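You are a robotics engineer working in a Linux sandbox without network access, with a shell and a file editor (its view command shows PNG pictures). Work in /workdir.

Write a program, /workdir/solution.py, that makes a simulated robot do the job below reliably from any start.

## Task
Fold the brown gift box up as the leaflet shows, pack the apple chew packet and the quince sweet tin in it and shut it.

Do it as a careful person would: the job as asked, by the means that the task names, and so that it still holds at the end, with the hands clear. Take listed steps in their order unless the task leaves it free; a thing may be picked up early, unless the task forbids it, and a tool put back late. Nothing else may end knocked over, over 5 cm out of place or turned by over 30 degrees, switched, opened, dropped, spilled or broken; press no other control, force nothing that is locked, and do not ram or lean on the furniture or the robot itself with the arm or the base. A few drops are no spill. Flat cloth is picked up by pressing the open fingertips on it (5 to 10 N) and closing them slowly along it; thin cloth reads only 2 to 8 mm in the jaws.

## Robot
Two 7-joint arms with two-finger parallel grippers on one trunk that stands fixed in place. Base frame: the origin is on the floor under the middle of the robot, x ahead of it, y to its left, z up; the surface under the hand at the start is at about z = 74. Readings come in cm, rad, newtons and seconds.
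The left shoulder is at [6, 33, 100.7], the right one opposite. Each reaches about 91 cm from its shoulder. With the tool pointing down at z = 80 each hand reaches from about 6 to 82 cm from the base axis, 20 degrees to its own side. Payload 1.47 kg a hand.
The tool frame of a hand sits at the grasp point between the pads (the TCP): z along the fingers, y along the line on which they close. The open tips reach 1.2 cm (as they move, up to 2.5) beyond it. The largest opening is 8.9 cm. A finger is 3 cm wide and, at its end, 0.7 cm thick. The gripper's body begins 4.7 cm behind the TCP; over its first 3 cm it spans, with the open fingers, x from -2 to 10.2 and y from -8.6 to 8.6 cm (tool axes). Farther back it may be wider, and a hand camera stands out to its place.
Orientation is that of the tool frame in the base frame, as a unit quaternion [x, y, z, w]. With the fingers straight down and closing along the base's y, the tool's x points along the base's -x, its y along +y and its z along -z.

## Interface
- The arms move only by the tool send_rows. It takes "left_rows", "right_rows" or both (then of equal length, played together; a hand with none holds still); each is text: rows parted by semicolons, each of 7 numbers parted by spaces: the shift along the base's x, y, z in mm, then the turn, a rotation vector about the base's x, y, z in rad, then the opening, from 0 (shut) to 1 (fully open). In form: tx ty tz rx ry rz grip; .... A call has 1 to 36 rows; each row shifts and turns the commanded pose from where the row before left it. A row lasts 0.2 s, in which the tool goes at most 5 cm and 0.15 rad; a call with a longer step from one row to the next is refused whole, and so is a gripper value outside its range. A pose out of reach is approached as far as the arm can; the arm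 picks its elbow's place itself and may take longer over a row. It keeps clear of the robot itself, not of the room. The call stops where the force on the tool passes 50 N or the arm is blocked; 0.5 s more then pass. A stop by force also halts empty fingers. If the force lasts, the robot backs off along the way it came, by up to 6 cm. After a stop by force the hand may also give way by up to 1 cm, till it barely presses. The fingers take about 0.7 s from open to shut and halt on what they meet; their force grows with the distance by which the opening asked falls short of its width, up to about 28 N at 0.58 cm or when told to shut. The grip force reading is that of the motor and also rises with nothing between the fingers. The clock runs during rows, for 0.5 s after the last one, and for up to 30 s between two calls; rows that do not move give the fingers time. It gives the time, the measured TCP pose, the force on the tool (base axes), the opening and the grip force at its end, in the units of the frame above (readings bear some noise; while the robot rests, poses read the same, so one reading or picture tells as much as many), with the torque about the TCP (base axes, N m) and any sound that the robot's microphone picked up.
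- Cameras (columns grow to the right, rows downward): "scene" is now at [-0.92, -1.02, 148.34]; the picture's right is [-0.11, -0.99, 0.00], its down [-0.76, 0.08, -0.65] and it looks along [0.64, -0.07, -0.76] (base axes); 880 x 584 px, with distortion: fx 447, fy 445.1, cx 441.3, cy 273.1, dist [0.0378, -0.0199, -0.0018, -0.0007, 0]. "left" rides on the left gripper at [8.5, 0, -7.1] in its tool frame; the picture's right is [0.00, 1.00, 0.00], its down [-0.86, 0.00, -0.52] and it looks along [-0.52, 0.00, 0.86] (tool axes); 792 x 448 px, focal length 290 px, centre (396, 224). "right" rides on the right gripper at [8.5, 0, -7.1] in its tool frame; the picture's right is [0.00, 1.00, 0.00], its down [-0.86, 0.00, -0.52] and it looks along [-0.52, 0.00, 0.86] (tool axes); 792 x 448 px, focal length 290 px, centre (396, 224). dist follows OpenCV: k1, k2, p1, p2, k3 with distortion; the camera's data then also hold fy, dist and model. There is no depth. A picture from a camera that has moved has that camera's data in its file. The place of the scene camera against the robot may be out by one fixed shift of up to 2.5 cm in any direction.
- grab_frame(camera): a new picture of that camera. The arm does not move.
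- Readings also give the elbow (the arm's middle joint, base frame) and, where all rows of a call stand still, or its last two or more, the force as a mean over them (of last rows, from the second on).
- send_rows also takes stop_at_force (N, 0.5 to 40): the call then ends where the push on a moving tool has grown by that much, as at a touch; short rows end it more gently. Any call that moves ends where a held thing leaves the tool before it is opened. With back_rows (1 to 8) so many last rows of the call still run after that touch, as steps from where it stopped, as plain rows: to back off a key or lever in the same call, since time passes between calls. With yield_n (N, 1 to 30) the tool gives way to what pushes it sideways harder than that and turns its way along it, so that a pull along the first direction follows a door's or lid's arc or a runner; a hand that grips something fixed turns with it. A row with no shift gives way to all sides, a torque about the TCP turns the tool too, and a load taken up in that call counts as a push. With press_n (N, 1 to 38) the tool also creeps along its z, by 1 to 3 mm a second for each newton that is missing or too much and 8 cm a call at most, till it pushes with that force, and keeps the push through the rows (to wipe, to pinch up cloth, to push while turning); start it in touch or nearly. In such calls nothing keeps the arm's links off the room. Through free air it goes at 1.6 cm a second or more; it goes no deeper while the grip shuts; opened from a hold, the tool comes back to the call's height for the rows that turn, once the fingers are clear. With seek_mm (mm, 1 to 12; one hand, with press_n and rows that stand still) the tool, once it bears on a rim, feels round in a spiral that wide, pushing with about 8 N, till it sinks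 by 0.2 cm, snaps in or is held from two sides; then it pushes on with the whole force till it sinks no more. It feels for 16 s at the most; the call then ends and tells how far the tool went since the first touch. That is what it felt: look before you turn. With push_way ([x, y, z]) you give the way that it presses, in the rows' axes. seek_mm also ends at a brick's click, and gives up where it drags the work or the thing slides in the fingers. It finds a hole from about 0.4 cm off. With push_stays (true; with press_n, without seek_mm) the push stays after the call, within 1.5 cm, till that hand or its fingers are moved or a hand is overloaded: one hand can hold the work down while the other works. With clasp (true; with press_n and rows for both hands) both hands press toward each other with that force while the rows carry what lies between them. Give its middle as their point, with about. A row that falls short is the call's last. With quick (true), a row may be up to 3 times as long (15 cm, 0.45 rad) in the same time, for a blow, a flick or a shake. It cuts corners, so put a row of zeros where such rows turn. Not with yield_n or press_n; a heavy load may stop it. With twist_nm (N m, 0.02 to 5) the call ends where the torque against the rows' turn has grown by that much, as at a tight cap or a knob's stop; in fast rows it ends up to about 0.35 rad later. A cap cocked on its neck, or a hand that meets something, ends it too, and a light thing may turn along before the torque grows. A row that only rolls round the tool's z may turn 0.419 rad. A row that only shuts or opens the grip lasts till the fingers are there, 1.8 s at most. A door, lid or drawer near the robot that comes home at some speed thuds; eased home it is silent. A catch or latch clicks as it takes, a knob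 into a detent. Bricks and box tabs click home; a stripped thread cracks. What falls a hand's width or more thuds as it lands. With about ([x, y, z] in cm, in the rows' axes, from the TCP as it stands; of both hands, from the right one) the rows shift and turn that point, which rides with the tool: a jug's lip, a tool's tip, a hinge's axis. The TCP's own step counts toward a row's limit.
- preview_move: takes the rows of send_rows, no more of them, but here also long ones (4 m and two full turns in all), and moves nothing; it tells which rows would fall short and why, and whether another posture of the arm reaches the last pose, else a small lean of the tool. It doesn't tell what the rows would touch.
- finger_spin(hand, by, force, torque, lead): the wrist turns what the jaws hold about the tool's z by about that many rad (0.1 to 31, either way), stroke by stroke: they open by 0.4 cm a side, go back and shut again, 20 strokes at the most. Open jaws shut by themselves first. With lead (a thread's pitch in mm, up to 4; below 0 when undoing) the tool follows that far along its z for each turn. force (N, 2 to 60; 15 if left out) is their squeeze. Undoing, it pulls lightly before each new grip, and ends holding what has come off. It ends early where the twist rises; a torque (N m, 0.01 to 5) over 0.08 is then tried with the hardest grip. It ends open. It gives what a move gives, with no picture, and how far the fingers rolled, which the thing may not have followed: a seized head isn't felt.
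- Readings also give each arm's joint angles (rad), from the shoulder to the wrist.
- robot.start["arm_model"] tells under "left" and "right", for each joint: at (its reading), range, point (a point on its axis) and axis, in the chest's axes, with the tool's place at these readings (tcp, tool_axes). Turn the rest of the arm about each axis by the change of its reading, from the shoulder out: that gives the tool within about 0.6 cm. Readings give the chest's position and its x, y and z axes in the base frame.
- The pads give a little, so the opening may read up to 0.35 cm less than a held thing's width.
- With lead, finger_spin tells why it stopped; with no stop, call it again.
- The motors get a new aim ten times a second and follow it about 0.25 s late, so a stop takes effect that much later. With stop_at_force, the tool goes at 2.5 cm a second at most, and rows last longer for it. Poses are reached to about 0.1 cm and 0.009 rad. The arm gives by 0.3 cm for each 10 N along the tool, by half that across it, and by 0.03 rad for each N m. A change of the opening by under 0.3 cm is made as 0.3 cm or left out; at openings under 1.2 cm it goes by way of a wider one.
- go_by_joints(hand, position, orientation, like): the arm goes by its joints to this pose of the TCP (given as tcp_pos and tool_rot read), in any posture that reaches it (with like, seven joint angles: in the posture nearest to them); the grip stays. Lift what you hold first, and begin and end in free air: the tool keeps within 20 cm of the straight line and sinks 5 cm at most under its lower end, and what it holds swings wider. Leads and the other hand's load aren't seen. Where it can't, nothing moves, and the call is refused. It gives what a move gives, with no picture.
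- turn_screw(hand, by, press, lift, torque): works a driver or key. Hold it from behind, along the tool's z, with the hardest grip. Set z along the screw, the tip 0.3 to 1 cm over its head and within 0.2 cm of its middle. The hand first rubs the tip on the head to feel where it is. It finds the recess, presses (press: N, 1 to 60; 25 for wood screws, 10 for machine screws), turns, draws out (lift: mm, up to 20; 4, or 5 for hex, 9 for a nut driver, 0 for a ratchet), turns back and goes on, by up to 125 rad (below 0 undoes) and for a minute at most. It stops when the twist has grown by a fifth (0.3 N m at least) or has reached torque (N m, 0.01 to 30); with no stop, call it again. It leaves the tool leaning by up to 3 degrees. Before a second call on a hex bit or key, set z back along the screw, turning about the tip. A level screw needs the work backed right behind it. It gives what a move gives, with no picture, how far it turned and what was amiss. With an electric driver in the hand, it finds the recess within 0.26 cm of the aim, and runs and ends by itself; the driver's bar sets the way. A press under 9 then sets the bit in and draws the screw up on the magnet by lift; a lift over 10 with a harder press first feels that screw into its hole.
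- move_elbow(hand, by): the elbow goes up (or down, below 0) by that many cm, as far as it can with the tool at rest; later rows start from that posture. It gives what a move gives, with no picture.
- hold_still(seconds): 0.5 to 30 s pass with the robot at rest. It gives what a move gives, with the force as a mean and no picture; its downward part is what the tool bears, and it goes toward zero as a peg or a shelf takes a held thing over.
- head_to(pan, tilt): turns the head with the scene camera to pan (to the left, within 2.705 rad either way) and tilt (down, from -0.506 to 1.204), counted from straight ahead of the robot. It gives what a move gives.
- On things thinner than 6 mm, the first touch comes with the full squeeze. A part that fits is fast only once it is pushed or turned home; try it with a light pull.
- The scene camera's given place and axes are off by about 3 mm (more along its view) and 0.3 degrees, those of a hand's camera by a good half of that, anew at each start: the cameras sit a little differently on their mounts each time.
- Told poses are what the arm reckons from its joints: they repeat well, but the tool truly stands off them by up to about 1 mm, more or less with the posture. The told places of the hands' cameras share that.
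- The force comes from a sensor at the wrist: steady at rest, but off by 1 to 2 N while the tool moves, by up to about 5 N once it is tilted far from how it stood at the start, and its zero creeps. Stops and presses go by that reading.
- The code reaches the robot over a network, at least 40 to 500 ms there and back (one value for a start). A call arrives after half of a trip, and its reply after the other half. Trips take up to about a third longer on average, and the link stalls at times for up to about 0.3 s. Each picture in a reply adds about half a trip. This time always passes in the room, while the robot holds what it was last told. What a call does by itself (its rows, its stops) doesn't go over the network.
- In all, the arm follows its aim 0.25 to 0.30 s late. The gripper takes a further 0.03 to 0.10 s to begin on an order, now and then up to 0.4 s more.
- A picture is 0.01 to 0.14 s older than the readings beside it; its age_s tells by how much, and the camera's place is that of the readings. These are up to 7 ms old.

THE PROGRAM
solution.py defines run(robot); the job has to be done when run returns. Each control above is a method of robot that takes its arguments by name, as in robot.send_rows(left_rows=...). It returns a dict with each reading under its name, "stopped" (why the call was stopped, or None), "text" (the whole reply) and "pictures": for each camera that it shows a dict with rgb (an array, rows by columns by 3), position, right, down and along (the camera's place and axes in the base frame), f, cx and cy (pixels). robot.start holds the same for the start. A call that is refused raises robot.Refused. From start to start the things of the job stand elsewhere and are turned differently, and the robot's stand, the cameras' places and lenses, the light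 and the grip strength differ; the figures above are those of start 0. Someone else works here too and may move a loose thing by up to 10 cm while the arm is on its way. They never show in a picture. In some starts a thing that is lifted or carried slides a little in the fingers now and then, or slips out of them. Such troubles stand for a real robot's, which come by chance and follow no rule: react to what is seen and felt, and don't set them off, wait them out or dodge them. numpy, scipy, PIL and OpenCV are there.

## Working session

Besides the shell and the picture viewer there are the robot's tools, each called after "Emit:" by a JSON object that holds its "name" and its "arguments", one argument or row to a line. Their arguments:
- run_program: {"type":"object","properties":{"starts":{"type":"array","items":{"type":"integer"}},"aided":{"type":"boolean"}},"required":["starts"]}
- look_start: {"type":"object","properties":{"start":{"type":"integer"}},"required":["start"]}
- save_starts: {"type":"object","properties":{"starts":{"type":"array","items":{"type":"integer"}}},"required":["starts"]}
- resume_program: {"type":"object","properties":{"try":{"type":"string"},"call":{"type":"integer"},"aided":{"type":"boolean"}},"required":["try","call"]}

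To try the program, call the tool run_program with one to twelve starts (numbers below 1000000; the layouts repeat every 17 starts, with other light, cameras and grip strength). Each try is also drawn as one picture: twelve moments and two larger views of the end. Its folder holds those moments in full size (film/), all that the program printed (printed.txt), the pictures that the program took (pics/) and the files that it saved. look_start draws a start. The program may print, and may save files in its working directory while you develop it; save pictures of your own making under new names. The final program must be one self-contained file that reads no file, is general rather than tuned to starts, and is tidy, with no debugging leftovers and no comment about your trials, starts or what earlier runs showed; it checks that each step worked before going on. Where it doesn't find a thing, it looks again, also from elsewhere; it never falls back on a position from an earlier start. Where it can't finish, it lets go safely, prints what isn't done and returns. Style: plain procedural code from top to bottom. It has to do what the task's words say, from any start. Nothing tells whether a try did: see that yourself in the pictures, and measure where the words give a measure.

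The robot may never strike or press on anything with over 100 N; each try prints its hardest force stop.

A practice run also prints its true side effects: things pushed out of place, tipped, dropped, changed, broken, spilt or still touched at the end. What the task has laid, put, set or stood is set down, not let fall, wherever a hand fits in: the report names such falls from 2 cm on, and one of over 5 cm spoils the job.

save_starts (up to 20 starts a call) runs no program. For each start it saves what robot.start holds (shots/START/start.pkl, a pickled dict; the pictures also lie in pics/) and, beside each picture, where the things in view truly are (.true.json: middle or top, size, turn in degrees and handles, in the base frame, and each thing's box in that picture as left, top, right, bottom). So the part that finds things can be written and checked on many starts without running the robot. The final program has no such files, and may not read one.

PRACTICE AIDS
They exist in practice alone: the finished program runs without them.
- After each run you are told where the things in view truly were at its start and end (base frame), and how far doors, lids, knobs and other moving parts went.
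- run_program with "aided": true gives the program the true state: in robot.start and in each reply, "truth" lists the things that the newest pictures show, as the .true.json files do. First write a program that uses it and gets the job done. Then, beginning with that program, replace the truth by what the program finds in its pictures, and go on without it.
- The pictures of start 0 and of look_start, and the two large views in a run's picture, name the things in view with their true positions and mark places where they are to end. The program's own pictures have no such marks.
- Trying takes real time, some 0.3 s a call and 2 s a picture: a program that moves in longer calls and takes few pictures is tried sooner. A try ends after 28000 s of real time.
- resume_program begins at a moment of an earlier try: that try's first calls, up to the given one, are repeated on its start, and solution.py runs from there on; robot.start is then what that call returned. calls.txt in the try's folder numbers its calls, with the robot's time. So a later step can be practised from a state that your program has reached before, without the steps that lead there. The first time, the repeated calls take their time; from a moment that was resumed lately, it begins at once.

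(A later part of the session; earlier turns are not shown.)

```bash
cd /workdir && sed -n 800,1170p solution.py
```

```text
    level = here(other)
    under = tips_at([-.8, 19.2 * s, 1.1], tool(180, 48, 90 * s))
    travel(hand, shifted(under, 0, 7 * s, 10), shifted(under, 0, 5 * s, .5))
    go(other, turned(level, -11 * s * Y, X, 11 * s), turn=.04)
    go(hand, under, step=2)
    go(other, level, turn=.04)
    go(hand, *[scooping(hand, *key) for key in ((20, 48, 0), (30, 50, 0), (40, 53, 0), (50, 56, 0), (60, 60, 1.5),
                                                (70, 60, 3), (80, 60, 4.5), (90, 60, 5))], step=1.5)
    way = [rolling(hand, *key) for key in (
        (15, 5, 3.6, 60), (30, 5, 3.6, 60), (45, 4.7, 3.7, 60), (60, 4.4, 3.9), (75, 4.1, 4.1), (90, 3.7, 4.3),
        (105, 3.2, 4.4), (120, 2.6, 4.6), (135, 1.9, 4.8), (150, 1.4, 5), (165, 1.2, 5), (180, 1.2, 5))]
    go(hand, *way[:3], turn=.06, step=1)
    go(hand, *way[3:10], turn=.06)
    S['angles'].update({hand + ' outer': 70, hand + ' top': 60, hand + ' inner': 60})
    go(hand, opened(way[10], 0), opened(way[11], 0), turn=.06)
    pinch_side(hand)
    wait(2)


def press_tabs(hand):
    """The palm presses the wall's top down while the jaws only guide the tabs into their slots."""
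    go(hand, opened(shifted(here(hand), v=-.5 * SIDE[hand]), width(hand) + 1.1))
    unload(hand)
    go(hand, astride(hand, 8, here(hand)[2]), turn=.08, step=1)
    go(hand, *[astride(hand, 7.7, .9)] * 2)
    for force in (12, 25, 38):
        if force < 38 or S['clicks'] < 2:
            press(hand, force)
    wait(2)


def fold_side(hand):
    s, other = SIDE[hand], OTHER[hand]
    first = S['angles'].get(other + ' top') != 90
    release(hand)
    if first:
        hold_front(other)
        bend_front(other, 90)
        carry_home(other)
    else:
        hold_side(other)
    if hand + ' top' in S['angles']:
        hold_side(hand)
    else:
        S['clicks'] = 0
        roll_side_over(hand)
    press_tabs(hand)
    if S['clicks'] < 2:
        grip(hand, 0)
        press(hand, 38)
        wait(3)
        if S['clicks'] < 2 and first:
            # While the back wall leans, its ear stands too high for the wall's top to come down.
            release(other)
            way = [pushing(BACK_CREASE - 5 * s * Y, X, Z, 19, a, side_tool(other, 60)) for a in (72, 81, 90, 99)]
            travel(other, shifted(way[0], 0, -14 * s, 2), shifted(way[0], 0, -6 * s, 1))
            go(other, *way)
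            press(hand, 38)
            wait(2)
            go(other, way[0], shifted(way[0], 0, -14 * s, 2))
        require(S['clicks'] >= 2, 'the %s tabs have not clicked home' % hand)
        press_tabs(hand)
    S['angles'].update({hand + ' ' + name: 90 for name in ('outer', 'top', 'inner', 'front ear', 'back ear')},
                       front=90, back=89)
    release(other)
    grip(hand, width(hand) + 1.1)
    unload(hand)
    go(hand, astride(hand, 8.2, 2, .5))
    pinch_side(hand)


# ---------------------------------------------------------------- wings and tuck flap

def fold_wing(hand):
    s = SIDE[hand]
    if S['holds'].get(hand) != 'side':
        release(hand)
    hold_side(OTHER[hand])
    release(hand)
    locate()
    keys = np.array([(0, 0, 4.2), (15, 1.2, 4.2), (30, 1.9, 4.2), (50, 1.7, 4.1), (70, 1.1, 3.9), (90, .3, 3.8),
                     (110, -.4, 3.8), (130, -1.2, 3.8), (155, -2.1, 3.8)])
    way = []
    for angle in range(-25, 156, 12):
        sway, radius = [np.interp(angle, keys[:, 0], column) for column in keys.T[1:]]
        R = rot(Z, s * np.interp(angle, (90, 155), (0, 25))) @ side_tool(hand, 60)
        way.append(pushing(LID_CREASE + [-sway, 7.71 * s, 4.6], Y * s, -X, radius, angle, R))
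    push_flap_in(hand, way)
    locate({hand + ' wing': 97})
    require(S['angles'][hand + ' wing'] > 72, 'the %s wing does not stay in' % hand)


def lid_edge(lid, v):
    """A point on the tuck flap's crease, with the lid at this angle."""
    return LID_CREASE + rot(Y, -lid) @ [0, v, LID_LENGTH]


def flap_jaws(lid, flap, opening):
    T = rot(Y, -lid - flap)
    return tips_at(lid_edge(lid, 2.5) + 2.1 * T[:, 2], T @ side_tool('left', 25), opening)


def fold_tuck_flap():
    """Pinch the flap and roll it forward, drawing the lid back so that it stays clear of the box's mouth."""
    release('left')
    hold_side('right')
    lid, flap = S['angles'].get('lid', 0), S['angles'].get('flap', 0)
    wide = shifted(flap_jaws(lid, flap, 8.5), 1.4 * cos(lid + flap), 0, .6)
    travel('left', drawn_back(wide, 7))
    go('left', wide, step=2)
    go('left', *[shifted(flap_jaws(lid, flap, opening), opening / 6) for opening in (6, 4, 2, 1.2, 1.2, 0)])
    S['holds']['left'] = 'front'
    require(width('left') > .12, 'the tuck flap is not in the jaws')
    go('left', *[shifted(flap_jaws(*key[:2], 0), key[2]) for key in np.linspace([lid, flap, 0], [-56, 135, .3], 16)])
    wait(5)
    go('left', *[shifted(flap_jaws(*key[:2], 0), key[2]) for key in np.linspace([-56, 135, .3], [-30, 72, .15], 8)])
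    release('left')
    press_tabs('right')
    release('right')
    locate({'lid': -23, 'flap': 73})
    require(S['angles']['lid'] < -10 and S['angles']['flap'] > 55, 'the tuck flap does not stay folded')


# ---------------------------------------------------------------- packing

def in_box(point):
    u, v, _ = S['R'].T @ (point - S['C'])
    return abs(u) < 4 and abs(v) < 6


def search_item(name):
    """Look for an item from one place after another, beginning on the side where it was seen last."""
    seen = S['sightings'][name]
    hands = HANDS if seen and seen[0][1] > 0 else HANDS[::-1]
    for x, y, z in ((60, 33, 104), (50, 6, 108), (65, 20, 110), (62, 45, 108), (48, 28, 106)):
        for hand in hands:
            release(OTHER[hand])
            travel(hand, camera_over([x, y * SIDE[hand], z], [x + 3, y * SIDE[hand], TABLE]))
            found = find_item(picture(hand), name, TABLE)
            if found:
                S['sightings'][name] = found
                return found
    raise RuntimeError('the %s is not to be found' % name)


def item_pose(hand, middle, item_heading, opening):
    """Jaws across an item, leaning as they must in the box to keep the hand off the lid."""
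    s = SIDE[hand]
    R = rot(Z, (item_heading + 55 * s + 90) % 180 - 90 + 35 * s) @ rot(Y, -10) @ side_tool(hand, 0)
    return middle + .7 * Z - R[:, 2] * tip_reach(opening), R, opening


def over_box(hand, u, z, opening, out=0):
    return item_pose(hand, in_base([u, out * SIDE[hand], z]), heading(S['R'][:, 1]), opening)


def pick_item(hand, name, found):
    across = ITEMS[name]['size'][1]
    opening = across + 1.3 if in_box(found[0]) else 8.4
    for _ in range(3):
        travel(hand, shifted(item_pose(hand, *found, opening), u=-2, z=10))
        before, found = found, find_item(picture(hand), name, found[0][2]) or found
        if np.linalg.norm(found[0] - before[0]) < 1.5:
            break
    pose = item_pose(hand, *found, across)
    go(hand, opened(shifted(pose, z=6), opening))
    touched = go(hand, opened(pose, opening), step=.5, stop_at_force=8)
    require(in_box(found[0]) or not touched, 'something is in the way of the fingers')
    now = find_item(picture(hand), name, found[0][2]) or found
    require(np.linalg.norm(now[0] - found[0]) < 1.3, 'the %s has been moved' % name)
    go(hand, *[opened(here(hand), across + .6)] * 2)
    grip(hand, across - .15)
    check_held(hand, name)
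    go(hand, shifted(here(hand), z=3), step=1.5)
    check_held(hand, name)


def check_held(hand, name):
    excess = width(hand) - here(hand)[2]
    S['holds'][hand] = 'item' if excess > .08 else None
    require(.08 < excess < 1, 'the %s is not in the jaws' % name)


def way_over_wall(hand):
    """From beside the box to over its mouth, just clear of the side wall and ahead of the lid's wing."""
    return [over_box(hand, u, z, here(hand)[2], out)
            for u, out, z in ((1, 22, 3), (.5, 17.5, 7.8), (-2, 11.5, 7.8), (-2, 3.5, 7.8), (.4, 0, 7.5))]


def carry_over_wall(hand, name):
    travel(hand, way_over_wall(hand)[0])
    check_held(hand, name)
    locate()
    S['lifted over'][name] = hand
    go(hand, *way_over_wall(hand), step=2.5)
    check_held(hand, name)


def set_in_box(hand, name, floor):
    """Lower the item, and let go once it is borne."""
    squeeze = here(hand)[2]
    if not go(hand, *[over_box(hand, .6, z, squeeze) for z in (6.5, floor + .7)], step=.5, stop_at_force=8):
        go(hand, over_box(hand, .6, floor - .2, squeeze), step=.1, stop_at_force=3)
    check_held(hand, name)
    if here(hand)[0][2] > over_box(hand, .6, floor + 1.8, squeeze)[0][2]:
        go(hand, *way_over_wall(hand)[::-1], step=2.5)
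        raise RuntimeError('the %s does not go into the box' % name)
    grip(hand, squeeze + .85)
    S['holds'][hand] = None
    go(hand, shifted(here(hand), z=5), step=2)


def clear_rim(hand, name):
    """An item that has slipped out over a side wall may lean on it: feel for its upper end and lay it on the table."""
    squeeze = ITEMS[name]['size'][1] - .15
    travel(hand, over_box(hand, -2, 12, 8.4, 17))
    go(hand, *[over_box(hand, -2, 6.3, 8.4, out) for out in (17, 8.7)], step=1, stop_at_force=8)
    go(hand, *[over_box(hand, -2, 6.3, squeeze + .75, 8.7)] * 3)
    grip(hand, squeeze)
    if width(hand) > squeeze + .08:
        S['holds'][hand] = 'item'
        way = ((-2, 9.5, 17), (0, 15, 16), (3, 29, 6.5))
        go(hand, *[over_box(hand, u, z, squeeze, out) for u, out, z in way], step=2)
    release(hand)
    bring_home()


def make_room(hand):
    """This hand draws the box toward its own side, away from an item that lies too close to be taken."""
    release(OTHER[hand])
    hold_side(hand)
    go(hand, shifted(here(hand), v=8 * SIDE[hand]), step=1.5)
    S['C'] = in_base(8 * SIDE[hand] * Y)
    release(hand)


def pack(name):
    """An item that lies in the box already has slipped; it is taken up once more and set down in its place."""
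    floor = CARD + ITEM_HEIGHT * len(S['packed'])
    if name in S['lifted over']:
        clear_rim(S['lifted over'][name], name)
    found = search_item(name)
    inside = in_box(found[0])
    hand = 'left' if found[0][1] > S['C'][1] else 'right'
    if not inside and abs(found[0][1] - S['C'][1]) < 17:
        make_room(OTHER[hand])
    release(OTHER[hand])
    if not (inside and name in S['taken anew']):
        if inside:
            S['taken anew'].add(name)
        pick_item(hand, name, (found[0] + inside * floor * Z, found[1]))
        if not inside:
            carry_over_wall(hand, name)
        set_in_box(hand, name, floor)
        travel(hand, over_box(hand, -1.4, 11.3, here(hand)[2]))
        found = find_item(picture(hand), name, TABLE + floor)
    release(hand)
    require(found and in_box(found[0]), 'the %s is not to be seen in the box' % name)
    S['packed'].append(name)


# ---------------------------------------------------------------- shutting

def behind_lid(lid, inset, opening, lean, pitch=0):
    """The rear fingertip on the lid's outer face, inset from its edge; the other one stands ahead of it."""
    point = lid_edge(lid, -1) + rot(Y, -lid) @ [MID, 0, -inset]
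    point[0] = max(point[0], lid_edge(lid, -1)[0] + MID)
    T = rot(Y, -pitch)
    return tips_at(point + T @ [-opening / 2, 0, 1.5 * sin(lean)], T @ side_tool('right', lean), opening)


def tucking(lid, inset, flap, gap, down):
    """One fingertip on the lid, inset from its edge; the other so far down the tuck flap and a gap off it."""
    rear = lid_edge(lid, -1) + rot(Y, -lid) @ [MID, 0, -inset]
    front = lid_edge(lid, -1) + rot(Y, -lid - flap) @ [MID + gap, 0, down]
    T = rot(Y, -heading((rear - front)[::2]))
    return tips_at((rear + front) / 2 + T @ [0, 0, 1.5 * sin(20)], T @ side_tool('right', 20),
                   np.linalg.norm(rear - front))


def hold_rim():
    """The left jaws nudge the box, take the top corner of its wall between them and press it down."""
    pose = tips_at([0, 8.63 - .725 * cos(65), 6.75 - .725 * sin(65)], tool(180, 65, 90), 1.45)
    approach('left', shifted(pose, 0, 7, 3))
    go('left', shifted(pose, v=2))
    go('left', pose, shifted(pose, z=-.3), step=.5)
    S['C'] = in_base(-.35 * Y)
    press('left', 30)


def shut_lid():
    """Swing the lid down, squeezing the tuck flap in behind the front wall on the way, and press it home."""
    hold_rim()
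    way = [behind_lid(lid, 2.2, 8.4, lean)
           for lid, lean in ((-33, 35), (-22, 35), (-11, 33), (0, 30), (10, 27), (20, 24))]
    travel('right', drawn_back(way[0], 8))
    go('right', *way, step=2)
    go('right', *[tucking(*key) for key in (
        (30, 2.6, 78, 1.2, 6), (38, 3.2, 78, 1, 5), (44, 3.8, 80, .3, 3.8), (47, 4, 95, 0, 3.3), (50, 4, 108, 0, 3.2),
        (53, 4, 117, 0, 3.2), (58, 4, 118, 0, 3.2), (62, 4, 116, 0, 3.2), (66, 4, 113, 0, 3.1))], step=1.5)
    way = [behind_lid(*key, 15, 15) for key in ((68, 3.8, 5.5), (72, 3.4, 6), (77, 3, 6), (82, 2.6, 6), (87, 2.4, 6))]
    require(not go('right', *way, step=.5, stop_at_force=15), 'the lid has caught on the rim')
    press('right', 4)
    press('right', 10)
    wait(5)
    release('right')
    release('left')
    S['angles'].update(lid=91, flap=89)
    wait(3)
    locate()
    require(lid_is_shut(picture('scene')), 'the lid does not stay shut')


# ---------------------------------------------------------------- the job

STEPS = (
    ('finding the box', survey),
    ('raising the front wall', raise_front),
    ('raising the back wall', raise_back),
    ('creasing the front wall', crease_front),
    ('creasing the back wall', crease_back),
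    ('folding the right ears', fold_ears, 'right'),
    ('folding the left ears', fold_ears, 'left'),
    ('folding the right side wall', fold_side, 'right'),
    ('folding the left side wall', fold_side, 'left'),
    ('folding the right wing', fold_wing, 'right'),
    ('folding the left wing', fold_wing, 'left'),
    ('folding the tuck flap', fold_tuck_flap),
    ('packing the apple chew packet', pack, 'apple chew packet'),
    ('packing the quince sweet tin', pack, 'quince sweet tin'),
    ('shutting the lid', shut_lid))


def clear_hands():
    for hand in sorted(HANDS, key=lambda h: S['holds'].get(h) is not None):
        for _ in range(2):
            try:
                release(hand)
            except (RuntimeError, S['robot'].Refused) as trouble:
                print('While letting go: %s.' % trouble)


def attempt(what, step, *arguments):
    """Do one step; after a trouble let go, look anew and begin the step again. Tells whether it is done."""
    for _ in range(6):
        try:
            if step is not survey and not S['holds']:
                bring_home()
            step(*arguments)
            return True
        except (RuntimeError, S['robot'].Refused) as trouble:
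            print('While %s: %s.' % (what, trouble))
            clear_hands()
    return False


def run(robot):
    S.clear()
    S.update(robot=robot, readings=dict(robot.start), clicks=0, holds={}, pressing=set(), angles={}, packed=[])
    S['lifted over'], S['taken anew'] = {}, set()
    S['aim'] = {hand: (None, None, FULLY_OPEN) for hand in HANDS}
    for hand in HANDS:
        take_reading_as_aim(hand)
    for i, step in enumerate(STEPS):
        if not attempt(*step):
            print('Not done: %s.' % ', '.join(left[0] for left in STEPS[i:]))
            return
    print('The box is folded, packed and shut.')
```

Emit:
{"name": "run_program", "arguments": {
  "starts": [401,402,403,404,405,406,407,408,409,410,411,412]
}}

```text
start 401: the program ran to its end; ended at 782 s after 341 calls; force stops 0; side effects: none; picture: runs/039_start401/film.png
truly, at the start (base frame, cm): brown gift box middle [54.3, -1.8, 74.1], turned -85.0 degrees; apple chew packet middle [65.4, -37.4, 74.9], turned -80.0 degrees; brown gift box inside top [54.7, -1.7, 74.3], turned -85.0 degrees; quince sweet tin middle [62.9, 34.0, 74.9], turned 84.0 degrees; brown gift box left inner wall middle [52.8, 16.8, 74.1], turned to 0.0 degrees (shut 90.0, open 0.0); brown gift box left front ear middle [45.1, 8.4, 74.1], turned to -0.0 degrees (shut 90.0, open 0.0); brown gift box left wall top middle [53.1, 13.5, 74.1], turned to 0.0 degrees (shut 90.0, open 0.0); brown gift box left outer wall middle [53.3, 10.1, 74.1], turned to -0.0 degrees (shut 90.0, open 0.0); brown gift box left back ear middle [61.7, 9.7, 74.1], turned to 0.0 degrees (shut 90.0, open 0.0); brown gift box front wall middle [45.9, -2.4, 74.1], turned to 0.0 degrees (shut 90.0, open 0.0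); brown gift box back wall middle [62.7, -1.1, 74.1], turned to -0.0 degrees (shut 90.0, open 0.0)
truly, at the end (base frame, cm): brown gift box middle [53.9, 0.1, 74.1], turned -89.0 degrees; apple chew packet middle [54.5, 0.1, 75.2], turned -88.0 degrees; brown gift box inside top [54.3, 0.2, 74.3], turned -89.0 degrees; quince sweet tin middle [54.4, 0.5, 77.0], turned 92.0 degrees; brown gift box left wall top middle [53.7, 8.7, 80.2], turned to 92.9 degrees (shut 90.0, open 0.0); brown gift box right wall top middle [54.1, -8.4, 80.3], turned to 88.7 degrees (shut 90.0, open 0.0); brown gift box left front ear middle [50.7, 8.6, 77.1], turned to 89.5 degrees (shut 90.0, open 0.0); brown gift box right front ear middle [51.1, -8.4, 77.1], turned to 89.5 degrees (shut 90.0, open 0.0); brown gift box left outer wall middle [53.7, 9.0, 77.2], turned to 89.6 degrees (shut 90.0, open 0.0); brown gift box right outer wall middle [54.1, -8.7, 77.2], turned to 89.5 degrees (shut 90.0, open 0.0); brown gift box left inner wall middle [53.7, 8.3, 77.2], turned to 86.4 degrees (shut 90.0, open 0.0); brown gift box left lid wing middle [53.8, 7.7, 77.8], turned to 93.3 degrees (shut 90.0, open 0.0); brown gift box right inner wall middle [54.1, -8.0, 77.3], turned to 90.6 degrees (shut 90.0, open 0.0); brown gift box right lid wing middle [54.2, -7.4, 77.8], turned to 93.0 degrees (shut 90.0, open 0.0); brown gift box left back ear middle [56.7, 8.7, 77.0], turned to 89.5 degrees (shut 90.0, open 0.0); brown gift box lid middle [54.0, 0.1, 80.0], turned to 91.1 degrees (shut 90.0, open 0.0)
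truly, parts that move: brown gift box left inner wall turns from 90 (shut) to 0 (open) degrees: 0 at the start, 0 to 112.3 on the way, 86.4 at the end; brown gift box left front ear turns from 90 (shut) to 0 (open) degrees: -0 at the start, -0 to 140.4 on the way, 89.5 at the end; brown gift box left wall top turns from 90 (shut) to 0 (open) degrees: 0 at the start, -0.2 to 99.3 on the way, 92.9 at the end; brown gift box left outer wall turns from 90 (shut) to 0 (open) degrees: -0 at the start, -0.1 to 90.4 on the way, 89.6 at the end; brown gift box left back ear turns from 90 (shut) to 0 (open) degrees: 0 at the start, -18.5 to 138.8 on the way, 89.5 at the end; brown gift box front wall turns from 90 (shut) to 0 (open) degrees: 0 at the start, 0 to 127.4 on the way, 89.2 at the end; brown gift box back wall turns from 90 (shut) to 0 (open) degrees: -0 at the start, -0.3 to 144.5 on the way, 91.2 at the end; brown gift box left lid wing turns from 90 (shut) to 0 (open) degrees: 0 at the start, 0 to 166.3 on the way, 93.3 at the end
While folding the left side wall: the left tabs have not clicked home.
The box is folded, packed and shut.

start 402: the program ran to its end; ended at 690 s after 327 calls; force stops 0; side effects: none; picture: runs/039_start402/film.png
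truly, at the start (base frame, cm): brown gift box middle [54.8, -3.2, 74.1], turned -100.0 degrees; apple chew packet middle [69.4, -40.3, 74.9], turned -56.0 degrees; brown gift box inside top [55.2, -3.3, 74.3], turned -100.0 degrees; quince sweet tin middle [65.6, 28.8, 74.9], turned 170.0 degrees; brown gift box left front ear middle [48.6, 9.0, 74.1], turned to -0.0 degrees (shut 90.0, open 0.0); brown gift box left inner wall middle [58.1, 15.1, 74.1], turned to 0.0 degrees (shut 90.0, open 0.0); brown gift box left wall top middle [57.5, 11.9, 74.1], turned to 0.0 degrees (shut 90.0, open 0.0); brown gift box left outer wall middle [56.9, 8.5, 74.1], turned to -0.0 degrees (shut 90.0, open 0.0); brown gift box front wall middle [46.6, -1.7, 74.1], turned to 0.0 degrees (shut 90.0, open 0.0); brown gift box left back ear middle [64.9, 6.1, 74.1], turned to 0.0 degrees (shut 90.0, open 0.0); brown gift box right front ear middle [44.8, -12.4, 74.1], turned to -0.0 degrees (shut 90.0, open 0.0); brown gift box back wall middle [63.2, -4.7, 74.1], turned to -0.0 degrees (shut 90.0, open 0.0)
truly, at the end (base frame, cm): brown gift box middle [54.2, -0.5, 74.1], turned -88.0 degrees; apple chew packet middle [54.5, -0.3, 75.2], turned -88.0 degrees; brown gift box inside top [54.6, -0.5, 74.3], turned -88.0 degrees; quince sweet tin middle [54.3, -0.7, 77.0], turned 92.0 degrees; brown gift box right wall top middle [54.4, -9.0, 80.3], turned to 89.2 degrees (shut 90.0, open 0.0); brown gift box left wall top middle [53.9, 8.0, 80.2], turned to 93.1 degrees (shut 90.0, open 0.0); brown gift box right front ear middle [51.3, -9.1, 77.1], turned to 89.5 degrees (shut 90.0, open 0.0); brown gift box right outer wall middle [54.4, -9.3, 77.2], turned to 89.5 degrees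 (shut 90.0, open 0.0); brown gift box right inner wall middle [54.4, -8.6, 77.3], turned to 90.1 degrees (shut 90.0, open 0.0); brown gift box right lid wing middle [54.5, -8.0, 77.8], turned to 95.1 degrees (shut 90.0, open 0.0); brown gift box left front ear middle [50.8, 7.9, 77.1], turned to 89.5 degrees (shut 90.0, open 0.0); brown gift box left outer wall middle [53.9, 8.4, 77.2], turned to 89.6 degrees (shut 90.0, open 0.0); brown gift box left inner wall middle [53.9, 7.6, 77.2], turned to 86.2 degrees (shut 90.0, open 0.0); brown gift box left lid wing middle [54.0, 7.0, 77.8], turned to 95.2 degrees (shut 90.0, open 0.0); brown gift box left back ear middle [56.9, 8.1, 77.0], turned to 89.5 degrees (shut 90.0, open 0.0); brown gift box lid middle [54.2, -0.5, 80.0], turned to 91.1 degrees (shut 90.0, open 0.0)
truly, parts that move: brown gift box left front ear turns from 90 (shut) to 0 (open) degrees: -0 at the start, -0 to 141.9 on the way, 89.5 at the end; brown gift box left inner wall turns from 90 (shut) to 0 (open) degrees: 0 at the start, 0 to 106.4 on the way, 86.2 at the end; brown gift box left wall top turns from 90 (shut) to 0 (open) degrees: 0 at the start, -0.2 to 99.3 on the way, 93.1 at the end; brown gift box left outer wall turns from 90 (shut) to 0 (open) degrees: -0 at the start, -0 to 90.4 on the way, 89.6 at the end; brown gift box front wall turns from 90 (shut) to 0 (open) degrees: 0 at the start, 0 to 128.1 on the way, 89.2 at the end; brown gift box left back ear turns from 90 (shut) to 0 (open) degrees: 0 at the start, -19.8 to 137.4 on the way, 89.5 at the end; brown gift box right front ear turns from 90 (shut) to 0 (open) degrees: -0 at the start, -0 to 142.5 on the way, 89.5 at the end; brown gift box back wall turns from 90 (shut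) to 0 (open) degrees: -0 at the start, -0.4 to 145 on the way, 91.2 at the end
While packing the apple chew packet: the apple chew packet is not in the jaws.
The box is folded, packed and shut.

start 403: the program ran to its end; ended at 756 s after 325 calls; force stops 0; side effects: none; picture: runs/039_start403/film.png
truly, at the start (base frame, cm): brown gift box middle [58.3, 9.1, 74.1], turned -90.0 degrees; apple chew packet middle [62.5, -31.8, 74.9], turned 147.0 degrees; brown gift box inside top [58.7, 9.2, 74.3], turned -90.0 degrees; quince sweet tin middle [68.5, 36.6, 74.9], turned 13.0 degrees; brown gift box right front ear middle [50.0, -1.8, 74.1], turned to -0.0 degrees (shut 90.0, open 0.0); brown gift box right inner wall middle [58.4, -9.5, 74.1], turned to 0.0 degrees (shut 90.0, open 0.0); brown gift box right wall top middle [58.4, -6.1, 74.1], turned to 0.0 degrees (shut 90.0, open 0.0); brown gift box right outer wall middle [58.4, -2.8, 74.1], turned to -0.0 degrees (shut 90.0, open 0.0); brown gift box front wall middle [49.8, 9.1, 74.1], turned to 0.0 degrees (shut 90.0, open 0.0); brown gift box right back ear middle [66.7, -1.7, 74.1], turned to 0.0 degrees (shut 90.0, open 0.0); brown gift box back wall middle [66.7, 9.2, 74.1], turned to -0.0 degrees (shut 90.0, open 0.0); brown gift box left front ear middle [49.9, 19.9, 74.1], turned to -0.0 degrees (shut 90.0, open 0.0); brown gift box right lid wing middle [75.1, -0.7, 74.1], turned to 0.0 degrees (shut 90.0, open 0.0); brown gift box left outer wall middle [58.2, 21.0, 74.1], turned to -0.0 degrees (shut 90.0, open 0.0); brown gift box lid middle [75.0, 9.3, 74.1], turned to -0.0 degrees (shut 90.0, open 0.0); brown gift box left wall top middle [58.1, 24.4, 74.1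], turned to 0.0 degrees (shut 90.0, open 0.0)
truly, at the end (base frame, cm): brown gift box middle [53.8, 0.1, 74.1], turned -90.0 degrees; apple chew packet middle [54.3, 0.2, 75.2], turned -90.0 degrees; brown gift box inside top [54.2, 0.1, 74.3], turned -90.0 degrees; quince sweet tin middle [54.1, 0.1, 77.0], turned -90.0 degrees; brown gift box left wall top middle [53.8, 8.6, 80.2], turned to 93.1 degrees (shut 90.0, open 0.0); brown gift box right wall top middle [53.9, -8.4, 80.3], turned to 88.8 degrees (shut 90.0, open 0.0); brown gift box left front ear middle [50.7, 8.6, 77.1], turned to 89.5 degrees (shut 90.0, open 0.0); brown gift box left outer wall middle [53.8, 8.9, 77.2], turned to 89.6 degrees (shut 90.0, open 0.0); brown gift box right front ear middle [50.8, -8.4, 77.1], turned to 89.5 degrees (shut 90.0, open 0.0); brown gift box right outer wall middle [53.9, -8.8, 77.2], turned to 89.5 degrees (shut 90.0, open 0.0); brown gift box left inner wall middle [53.8, 8.2, 77.2], turned to 86.2 degrees (shut 90.0, open 0.0); brown gift box left lid wing middle [53.9, 7.6, 77.8], turned to 95.3 degrees (shut 90.0, open 0.0); brown gift box right inner wall middle [53.9, -8.0, 77.3], turned to 90.5 degrees (shut 90.0, open 0.0); brown gift box right lid wing middle [54.0, -7.3, 77.8], turned to 98.4 degrees (shut 90.0, open 0.0); brown gift box left back ear middle [56.8, 8.6, 77.0], turned to 89.5 degrees (shut 90.0, open 0.0); brown gift box lid middle [53.9, 0.1, 80.0], turned to 91.4 degrees (shut 90.0, open 0.0)
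truly, parts that move: brown gift box right front ear turns from 90 (shut) to 0 (open) degrees: -0 at the start, -0 to 141.9 on the way, 89.5 at the end; brown gift box right inner wall turns from 90 (shut) to 0 (open) degrees: 0 at the start, 0 to 120.2 on the way, 90.5 at the end; brown gift box right wall top turns from 90 (shut) to 0 (open) degrees: 0 at the start, -0.2 to 94.1 on the way, 88.8 at the end; brown gift box right outer wall turns from 90 (shut) to 0 (open) degrees: -0 at the start, -0 to 90.5 on the way, 89.5 at the end; brown gift box front wall turns from 90 (shut) to 0 (open) degrees: 0 at the start, 0 to 127.1 on the way, 89.4 at the end; brown gift box right back ear turns from 90 (shut) to 0 (open) degrees: 0 at the start, -16.4 to 143.4 on the way, 89.5 at the end; brown gift box back wall turns from 90 (shut) to 0 (open) degrees: -0 at the start, -0.4 to 143.6 on the way, 91 at the end; brown gift box left front ear turns from 90 (shut) to 0 (open) degrees: -0 at the start, -0 to 139.1 on the way, 89.5 at the end
The box is folded, packed and shut.

start 404: the program ran to its end; ended at 768 s after 371 calls; force stops 0; side effects: none; picture: runs/039_start404/film.png
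truly, at the start (base frame, cm): brown gift box middle [53.3, -3.7, 74.1], turned -85.0 degrees; apple chew packet middle [68.6, -41.5, 74.9], turned 68.0 degrees; brown gift box inside top [53.7, -3.7, 74.3], turned -85.0 degrees; quince sweet tin middle [64.8, 34.1, 74.9], turned 18.0 degrees; brown gift box right front ear middle [45.9, -15.2, 74.1], turned to -0.0 degrees (shut 90.0, open 0.0); brown gift box right wall top middle [54.6, -18.9, 74.1], turned to 0.0 degrees (shut 90.0, open 0.0); brown gift box right inner wall middle [54.8, -22.2, 74.1], turned to 0.0 degrees (shut 90.0, open 0.0); brown gift box right outer wall middle [54.3, -15.6, 74.1], turned to -0.0 degrees (shut 90.0, open 0.0); brown gift box front wall middle [44.9, -4.4, 74.1], turned to 0.0 degrees (shut 90.0, open 0.0); brown gift box left inner wall middle [51.7, 14.9, 74.1], turned to 0.0 degrees (shut 90.0, open 0.0); brown gift box left front ear middle [44.1, 6.4, 74.1], turned to -0.0 degrees (shut 90.0, open 0.0); brown gift box left wall top middle [52.0, 11.5, 74.1], turned to 0.0 degrees (shut 90.0, open 0.0); brown gift box right back ear middle [62.5, -13.8, 74.1], turned to 0.0 degrees (shut 90.0, open 0.0); brown gift box left outer wall middle [52.3, 8.2, 74.1], turned to -0.0 degrees (shut 90.0, open 0.0); brown gift box back wall middle [61.7, -3.0, 74.1], turned to -0.0 degrees (shut 90.0, open 0.0); brown gift box left back ear middle [60.7, 7.8, 74.1], turned to 0.0 degrees (shut 90.0, open 0.0)
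truly, at the end (base frame, cm): brown gift box middle [53.9, -0.7, 74.1], turned -89.0 degrees; apple chew packet middle [54.2, -0.5, 75.2], turned 91.0 degrees; brown gift box inside top [54.3, -0.7, 74.3], turned -89.0 degrees; quince sweet tin middle [54.0, -0.4, 77.0], turned -89.0 degrees; brown gift box right wall top middle [54.0, -9.2, 80.3], turned to 88.1 degrees (shut 90.0, open 0.0); brown gift box left wall top middle [53.8, 7.9, 80.2], turned to 92.9 degrees (shut 90.0, open 0.0); brown gift box right front ear middle [51.0, -9.2, 77.1], turned to 89.5 degrees (shut 90.0, open 0.0); brown gift box right outer wall middle [54.0, -9.5, 77.2], turned to 89.5 degrees (shut 90.0, open 0.0); brown gift box right inner wall middle [54.0, -8.8, 77.3], turned to 91.3 degrees (shut 90.0, open 0.0); brown gift box right lid wing middle [54.1, -8.1, 77.8], turned to 95.8 degrees (shut 90.0, open 0.0); brown gift box left front ear middle [50.7, 7.8, 77.1], turned to 89.5 degrees (shut 90.0, open 0.0); brown gift box left outer wall middle [53.8, 8.2, 77.2], turned to 89.6 degrees (shut 90.0, open 0.0); brown gift box left inner wall middle [53.8, 7.5, 77.2], turned to 86.5 degrees (shut 90.0, open 0.0); brown gift box left lid wing middle [53.9, 6.7, 77.8], turned to 97.8 degrees (shut 90.0, open 0.0); brown gift box left back ear middle [56.7, 7.9, 77.0], turned to 89.5 degrees (shut 90.0, open 0.0); brown gift box lid middle [53.9, -0.7, 80.0], turned to 91.4 degrees (shut 90.0, open 0.0)
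truly, parts that move: brown gift box right front ear turns from 90 (shut) to 0 (open) degrees: -0 at the start, -0 to 139.4 on the way, 89.5 at the end; brown gift box right wall top turns from 90 (shut) to 0 (open) degrees: 0 at the start, -0.2 to 94.4 on the way, 88.1 at the end; brown gift box right inner wall turns from 90 (shut) to 0 (open) degrees: 0 at the start, 0 to 121.1 on the way, 91.3 at the end; brown gift box right outer wall turns from 90 (shut) to 0 (open) degrees: -0 at the start, -0.1 to 90.5 on the way, 89.5 at the end; brown gift box front wall turns from 90 (shut) to 0 (open) degrees: 0 at the start, 0 to 127.4 on the way, 89.3 at the end; brown gift box left inner wall turns from 90 (shut) to 0 (open) degrees: 0 at the start, 0 to 113.8 on the way, 86.5 at the end; brown gift box left front ear turns from 90 (shut) to 0 (open) degrees: -0 at the start, -0 to 141.5 on the way, 89.5 at the end; brown gift box left wall top turns from 90 (shut) to 0 (open) degrees: 0 at the start, -0.2 to 99.3 on the way, 92.9 at the end
While folding the left side wall: the left tabs have not clicked home.
While folding the left side wall: the box is not to be seen.
The box is folded, packed and shut.

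start 405: the program ran to its end; ended at 724 s after 306 calls; force stops 0; side effects: none; picture: runs/039_start405/film.png
truly, at the start (base frame, cm): brown gift box middle [53.5, 9.8, 74.1], turned -94.0 degrees; apple chew packet middle [63.6, -25.5, 74.9], turned -86.0 degrees; brown gift box inside top [53.9, 9.8, 74.3], turned -94.0 degrees; quince sweet tin middle [69.2, 39.6, 74.9], turned -92.0 degrees; brown gift box right inner wall middle [52.1, -8.8, 74.1], turned to 0.0 degrees (shut 90.0, open 0.0); brown gift box right wall top middle [52.4, -5.5, 74.1], turned to 0.0 degrees (shut 90.0, open 0.0); brown gift box right front ear middle [44.4, -0.4, 74.1], turned to -0.0 degrees (shut 90.0, open 0.0); brown gift box right outer wall middle [52.6, -2.1, 74.1], turned to -0.0 degrees (shut 90.0, open 0.0); brown gift box right back ear middle [61.0, -1.7, 74.1], turned to 0.0 degrees (shut 90.0, open 0.0); brown gift box front wall middle [45.1, 10.4, 74.1], turned to 0.0 degrees (shut 90.0, open 0.0); brown gift box back wall middle [61.9, 9.2, 74.1], turned to -0.0 degrees (shut 90.0, open 0.0); brown gift box right lid wing middle [69.5, -1.4, 74.1], turned to 0.0 degrees (shut 90.0, open 0.0); brown gift box left front ear middle [46.0, 21.2, 74.1], turned to -0.0 degrees (shut 90.0, open 0.0); brown gift box lid middle [70.2, 8.6, 74.1], turned to -0.0 degrees (shut 90.0, open 0.0); brown gift box left outer wall middle [54.4, 21.7, 74.1], turned to -0.0 degrees (shut 90.0, open 0.0)
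truly, at the end (base frame, cm): brown gift box middle [54.0, -0.2, 74.1], turned -90.0 degrees; apple chew packet middle [54.5, -0.2, 75.2], turned -90.0 degrees; brown gift box inside top [54.4, -0.2, 74.3], turned -90.0 degrees; quince sweet tin middle [54.5, 0.0, 77.0], turned -91.0 degrees; brown gift box right wall top middle [54.0, -8.7, 80.3], turned to 88.8 degrees (shut 90.0, open 0.0); brown gift box left wall top middle [54.0, 8.3, 80.2], turned to 93.0 degrees (shut 90.0, open 0.0); brown gift box right front ear middle [50.9, -8.7, 77.1], turned to 89.5 degrees (shut 90.0, open 0.0); brown gift box right outer wall middle [54.0, -9.1, 77.2], turned to 89.5 degrees (shut 90.0, open 0.0); brown gift box left front ear middle [51.0, 8.3, 77.1], turned to 89.5 degrees (shut 90.0, open 0.0); brown gift box left outer wall middle [54.0, 8.6, 77.2], turned to 89.6 degrees (shut 90.0, open 0.0); brown gift box right inner wall middle [54.0, -8.4, 77.3], turned to 90.5 degrees (shut 90.0, open 0.0); brown gift box right lid wing middle [54.1, -7.7, 77.8], turned to 95.4 degrees (shut 90.0, open 0.0); brown gift box left inner wall middle [54.0, 7.9, 77.2], turned to 86.4 degrees (shut 90.0, open 0.0); brown gift box left lid wing middle [54.1, 7.3, 77.8], turned to 95.4 degrees (shut 90.0, open 0.0); brown gift box left back ear middle [57.0, 8.3, 77.0], turned to 89.5 degrees (shut 90.0, open 0.0); brown gift box lid middle [54.0, -0.2, 80.0], turned to 91.1 degrees (shut 90.0, open 0.0)
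truly, parts that move: brown gift box right inner wall turns from 90 (shut) to 0 (open) degrees: 0 at the start, 0 to 117.2 on the way, 90.5 at the end; brown gift box right wall top turns from 90 (shut) to 0 (open) degrees: 0 at the start, -0.2 to 94 on the way, 88.8 at the end; brown gift box right front ear turns from 90 (shut) to 0 (open) degrees: -0 at the start, -0 to 142.3 on the way, 89.5 at the end; brown gift box right outer wall turns from 90 (shut) to 0 (open) degrees: -0 at the start, -0 to 90.5 on the way, 89.5 at the end; brown gift box right back ear turns from 90 (shut) to 0 (open) degrees: 0 at the start, -19.3 to 141.5 on the way, 89.5 at the end; brown gift box front wall turns from 90 (shut) to 0 (open) degrees: 0 at the start, 0 to 127.4 on the way, 89.2 at the end; brown gift box back wall turns from 90 (shut) to 0 (open) degrees: -0 at the start, -0.3 to 144.8 on the way, 91.2 at the end; brown gift box right lid wing turns from 90 (shut) to 0 (open) degrees: 0 at the start, 0 to 165.6 on the way, 95.4 at the end
The box is folded, packed and shut.

start 406: the program ran to its end; ended at 722 s after 315 calls; force stops 0; side effects: none; picture: runs/039_start406/film.png
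truly, at the start (base frame, cm): brown gift box middle [52.5, 8.5, 74.1], turned -69.0 degrees; apple chew packet middle [62.1, -32.6, 74.9], turned 135.0 degrees; brown gift box inside top [52.9, 8.7, 74.3], turned -69.0 degrees; quince sweet tin middle [68.4, 40.1, 74.9], turned -33.0 degrees; brown gift box right front ear middle [48.7, -4.6, 74.1], turned to -0.0 degrees (shut 90.0, open 0.0); brown gift box left inner wall middle [45.8, 25.9, 74.1], turned to 0.0 degrees (shut 90.0, open 0.0); brown gift box left wall top middle [47.0, 22.8, 74.1], turned to 0.0 degrees (shut 90.0, open 0.0); brown gift box left front ear middle [40.8, 15.6, 74.1], turned to -0.0 degrees (shut 90.0, open 0.0); brown gift box left outer wall middle [48.2, 19.6, 74.1], turned to -0.0 degrees (shut 90.0, open 0.0); brown gift box front wall middle [44.7, 5.5, 74.1], turned to 0.0 degrees (shut 90.0, open 0.0); brown gift box right outer wall middle [56.9, -2.6, 74.1], turned to -0.0 degrees (shut 90.0, open 0.0); brown gift box left back ear middle [56.3, 21.7, 74.1], turned to 0.0 degrees (shut 90.0, open 0.0); brown gift box right wall top middle [58.1, -5.7, 74.1], turned to 0.0 degrees (shut 90.0, open 0.0); brown gift box right inner wall middle [59.3, -8.8, 74.1], turned to 0.0 degrees (shut 90.0, open 0.0); brown gift box back wall middle [60.4, 11.6, 74.1], turned to -0.0 degrees (shut 90.0, open 0.0); brown gift box left lid wing middle [64.6, 23.9, 74.1], turned to 0.0 degrees (shut 90.0, open 0.0)
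truly, at the end (base frame, cm): brown gift box middle [53.7, -0.7, 74.1], turned -91.0 degrees; apple chew packet middle [54.3, -0.7, 75.2], turned 88.0 degrees; brown gift box inside top [54.1, -0.7, 74.3], turned -91.0 degrees; quince sweet tin middle [54.1, -0.6, 77.0], turned -92.0 degrees; brown gift box right wall top middle [53.5, -9.2, 80.3], turned to 88.8 degrees (shut 90.0, open 0.0); brown gift box left wall top middle [53.8, 7.9, 80.2], turned to 93.1 degrees (shut 90.0, open 0.0); brown gift box right front ear middle [50.4, -9.1, 77.1], turned to 89.5 degrees (shut 90.0, open 0.0); brown gift box right outer wall middle [53.5, -9.5, 77.2], turned to 89.5 degrees (shut 90.0, open 0.0); brown gift box right inner wall middle [53.5, -8.8, 77.3], turned to 90.6 degrees (shut 90.0, open 0.0); brown gift box right lid wing middle [53.6, -8.0, 77.8], turned to 100.0 degrees (shut 90.0, open 0.0); brown gift box left front ear middle [50.8, 7.9, 77.1], turned to 89.5 degrees (shut 90.0, open 0.0); brown gift box left outer wall middle [53.8, 8.2, 77.2], turned to 89.6 degrees (shut 90.0, open 0.0); brown gift box left inner wall middle [53.8, 7.5, 77.2], turned to 86.3 degrees (shut 90.0, open 0.0); brown gift box left lid wing middle [53.9, 6.7, 77.8], turned to 98.6 degrees (shut 90.0, open 0.0); brown gift box left back ear middle [56.8, 7.8, 77.0], turned to 89.5 degrees (shut 90.0, open 0.0); brown gift box lid middle [53.7, -0.7, 80.0], turned to 91.4 degrees (shut 90.0, open 0.0)
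truly, parts that move: brown gift box right front ear turns from 90 (shut) to 0 (open) degrees: -0 at the start, -0 to 140.9 on the way, 89.5 at the end; brown gift box left inner wall turns from 90 (shut) to 0 (open) degrees: 0 at the start, 0 to 107.8 on the way, 86.3 at the end; brown gift box left wall top turns from 90 (shut) to 0 (open) degrees: 0 at the start, -0.2 to 99.2 on the way, 93.1 at the end; brown gift box left front ear turns from 90 (shut) to 0 (open) degrees: -0 at the start, -0 to 143.3 on the way, 89.5 at the end; brown gift box left outer wall turns from 90 (shut) to 0 (open) degrees: -0 at the start, -0 to 90.5 on the way, 89.6 at the end; brown gift box front wall turns from 90 (shut) to 0 (open) degrees: 0 at the start, 0 to 127.5 on the way, 89.3 at the end; brown gift box right outer wall turns from 90 (shut) to 0 (open) degrees: -0 at the start, -0 to 90.4 on the way, 89.5 at the end; brown gift box left back ear turns from 90 (shut) to 0 (open) degrees: 0 at the start, -16.5 to 140.7 on the way, 89.5 at the end
The box is folded, packed and shut.

start 407: the program ran to its end; ended at 726 s after 313 calls; force stops 0; side effects: none; picture: runs/039_start407/film.png
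truly, at the start (base frame, cm): brown gift box middle [55.2, -6.9, 74.1], turned -90.0 degrees; apple chew packet middle [65.4, -36.3, 74.9], turned -179.0 degrees; brown gift box inside top [55.6, -6.9, 74.3], turned -90.0 degrees; quince sweet tin middle [67.7, 38.1, 74.9], turned 6.0 degrees; brown gift box right inner wall middle [55.1, -25.5, 74.1], turned to 0.0 degrees (shut 90.0, open 0.0); brown gift box right wall top middle [55.1, -22.2, 74.1], turned to 0.0 degrees (shut 90.0, open 0.0); brown gift box right outer wall middle [55.1, -18.8, 74.1], turned to -0.0 degrees (shut 90.0, open 0.0); brown gift box right back ear middle [63.4, -17.8, 74.1], turned to 0.0 degrees (shut 90.0, open 0.0); brown gift box right front ear middle [46.8, -17.7, 74.1], turned to -0.0 degrees (shut 90.0, open 0.0); brown gift box right lid wing middle [71.9, -16.9, 74.1], turned to 0.0 degrees (shut 90.0, open 0.0); brown gift box back wall middle [63.6, -6.9, 74.1], turned to -0.0 degrees (shut 90.0, open 0.0); brown gift box front wall middle [46.7, -6.9, 74.1], turned to 0.0 degrees (shut 90.0, open 0.0); brown gift box lid middle [71.9, -6.9, 74.1], turned to -0.0 degrees (shut 90.0, open 0.0); brown gift box tuck flap middle [79.8, -7.0, 74.1], turned to -0.0 degrees (shut 90.0, open 0.0); brown gift box left back ear middle [63.5, 4.0, 74.1], turned to 0.0 degrees (shut 90.0, open 0.0)
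truly, at the end (base frame, cm): brown gift box middle [54.4, 0.0, 74.1], turned -91.0 degrees; apple chew packet middle [54.7, 0.1, 75.2], turned -91.0 degrees; brown gift box inside top [54.8, 0.0, 74.3], turned -91.0 degrees; quince sweet tin middle [54.6, 0.0, 77.0], turned -91.0 degrees; brown gift box right wall top middle [54.2, -8.5, 80.3], turned to 89.1 degrees (shut 90.0, open 0.0); brown gift box left wall top middle [54.5, 8.5, 80.2], turned to 93.1 degrees (shut 90.0, open 0.0); brown gift box left front ear middle [51.5, 8.6, 77.1], turned to 89.5 degrees (shut 90.0, open 0.0); brown gift box right front ear middle [51.2, -8.4, 77.1], turned to 89.5 degrees (shut 90.0, open 0.0); brown gift box right outer wall middle [54.2, -8.8, 77.2], turned to 89.5 degrees (shut 90.0, open 0.0); brown gift box left outer wall middle [54.5, 8.9, 77.2], turned to 89.6 degrees (shut 90.0, open 0.0); brown gift box right inner wall middle [54.3, -8.1, 77.3], turned to 90.3 degrees (shut 90.0, open 0.0); brown gift box left inner wall middle [54.5, 8.1, 77.2], turned to 86.3 degrees (shut 90.0, open 0.0); brown gift box right lid wing middle [54.3, -7.5, 77.8], turned to 95.2 degrees (shut 90.0, open 0.0); brown gift box left lid wing middle [54.6, 7.5, 77.8], turned to 94.3 degrees (shut 90.0, open 0.0); brown gift box left back ear middle [57.5, 8.5, 77.0], turned to 89.5 degrees (shut 90.0, open 0.0); brown gift box lid middle [54.4, 0.0, 80.0], turned to 91.1 degrees (shut 90.0, open 0.0)
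truly, parts that move: brown gift box right inner wall turns from 90 (shut) to 0 (open) degrees: 0 at the start, 0 to 118.8 on the way, 90.3 at the end; brown gift box right wall top turns from 90 (shut) to 0 (open) degrees: 0 at the start, -0.2 to 94 on the way, 89.1 at the end; brown gift box right outer wall turns from 90 (shut) to 0 (open) degrees: -0 at the start, -0.1 to 90.4 on the way, 89.5 at the end; brown gift box right back ear turns from 90 (shut) to 0 (open) degrees: 0 at the start, -20.3 to 142.1 on the way, 89.5 at the end; brown gift box right front ear turns from 90 (shut) to 0 (open) degrees: -0 at the start, -0 to 143.8 on the way, 89.5 at the end; brown gift box right lid wing turns from 90 (shut) to 0 (open) degrees: 0 at the start, 0 to 165.5 on the way, 95.2 at the end; brown gift box back wall turns from 90 (shut) to 0 (open) degrees: -0 at the start, -0.3 to 145.2 on the way, 91.2 at the end; brown gift box front wall turns from 90 (shut) to 0 (open) degrees: 0 at the start, 0 to 127.7 on the way, 89.2 at the end
The box is folded, packed and shut.

start 408: the program ran to its end; ended at 808 s after 313 calls; force stops 0; side effects: none; picture: runs/039_start408/film.png
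truly, at the start (base frame, cm): brown gift box middle [57.8, -0.6, 74.1], turned -97.0 degrees; apple chew packet middle [67.4, -41.9, 74.9], turned -60.0 degrees; brown gift box inside top [58.2, -0.7, 74.3], turned -97.0 degrees; quince sweet tin middle [64.9, 32.1, 74.9], turned -80.0 degrees; brown gift box left front ear middle [50.9, 11.2, 74.1], turned to -0.0 degrees (shut 90.0, open 0.0); brown gift box left wall top middle [59.7, 14.6, 74.1], turned to 0.0 degrees (shut 90.0, open 0.0); brown gift box left inner wall middle [60.1, 17.9, 74.1], turned to 0.0 degrees (shut 90.0, open 0.0); brown gift box left outer wall middle [59.3, 11.2, 74.1], turned to -0.0 degrees (shut 90.0, open 0.0); brown gift box front wall middle [49.5, 0.4, 74.1], turned to 0.0 degrees (shut 90.0, open 0.0); brown gift box left back ear middle [67.4, 9.2, 74.1], turned to 0.0 degrees (shut 90.0, open 0.0); brown gift box right front ear middle [48.3, -10.4, 74.1], turned to -0.0 degrees (shut 90.0, open 0.0); brown gift box back wall middle [66.2, -1.6, 74.1], turned to -0.0 degrees (shut 90.0, open 0.0)
truly, at the end (base frame, cm): brown gift box middle [54.2, -0.2, 74.1], turned -90.0 degrees; apple chew packet middle [54.7, -0.2, 75.2], turned -89.0 degrees; brown gift box inside top [54.6, -0.2, 74.3], turned -90.0 degrees; quince sweet tin middle [54.6, -0.1, 77.0], turned -90.0 degrees; brown gift box right wall top middle [54.2, -8.7, 80.3], turned to 88.4 degrees (shut 90.0, open 0.0); brown gift box left wall top middle [54.1, 8.3, 80.2], turned to 93.5 degrees (shut 90.0, open 0.0); brown gift box right front ear middle [51.2, -8.7, 77.1], turned to 89.5 degrees (shut 90.0, open 0.0); brown gift box right outer wall middle [54.3, -9.1, 77.2], turned to 89.5 degrees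 (shut 90.0, open 0.0); brown gift box left front ear middle [51.1, 8.3, 77.1], turned to 89.5 degrees (shut 90.0, open 0.0); brown gift box left outer wall middle [54.1, 8.6, 77.2], turned to 89.6 degrees (shut 90.0, open 0.0); brown gift box right inner wall middle [54.2, -8.3, 77.3], turned to 90.9 degrees (shut 90.0, open 0.0); brown gift box right lid wing middle [54.3, -7.6, 77.8], turned to 98.8 degrees (shut 90.0, open 0.0); brown gift box left inner wall middle [54.1, 7.9, 77.2], turned to 85.8 degrees (shut 90.0, open 0.0); brown gift box left lid wing middle [54.2, 7.2, 77.8], turned to 98.0 degrees (shut 90.0, open 0.0); brown gift box left back ear middle [57.1, 8.3, 77.0], turned to 89.5 degrees (shut 90.0, open 0.0); brown gift box lid middle [54.2, -0.2, 80.0], turned to 91.3 degrees (shut 90.0, open 0.0)
truly, parts that move: brown gift box left front ear turns from 90 (shut) to 0 (open) degrees: -0 at the start, -0 to 140.9 on the way, 89.5 at the end; brown gift box left wall top turns from 90 (shut) to 0 (open) degrees: 0 at the start, -0.2 to 99.3 on the way, 93.5 at the end; brown gift box left inner wall turns from 90 (shut) to 0 (open) degrees: 0 at the start, 0 to 99.7 on the way, 85.8 at the end; brown gift box left outer wall turns from 90 (shut) to 0 (open) degrees: -0 at the start, -0 to 90.4 on the way, 89.6 at the end; brown gift box front wall turns from 90 (shut) to 0 (open) degrees: 0 at the start, 0 to 127.6 on the way, 89.3 at the end; brown gift box left back ear turns from 90 (shut) to 0 (open) degrees: 0 at the start, -17.9 to 139.5 on the way, 89.5 at the end; brown gift box right front ear turns from 90 (shut) to 0 (open) degrees: -0 at the start, -0 to 143 on the way, 89.5 at the end; brown gift box back wall turns from 90 (shut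) to 0 (open) degrees: -0 at the start, -0.4 to 144.2 on the way, 91.1 at the end
The box is folded, packed and shut.

start 409: the program ran to its end; ended at 806 s after 330 calls; force stops 0; side effects: none; picture: runs/039_start409/film.png
truly, at the start (base frame, cm): brown gift box middle [53.0, -4.2, 74.1], turned -93.0 degrees; apple chew packet middle [69.1, -38.0, 74.9], turned 141.0 degrees; brown gift box inside top [53.4, -4.3, 74.3], turned -93.0 degrees; quince sweet tin middle [64.0, 34.6, 74.9], turned -3.0 degrees
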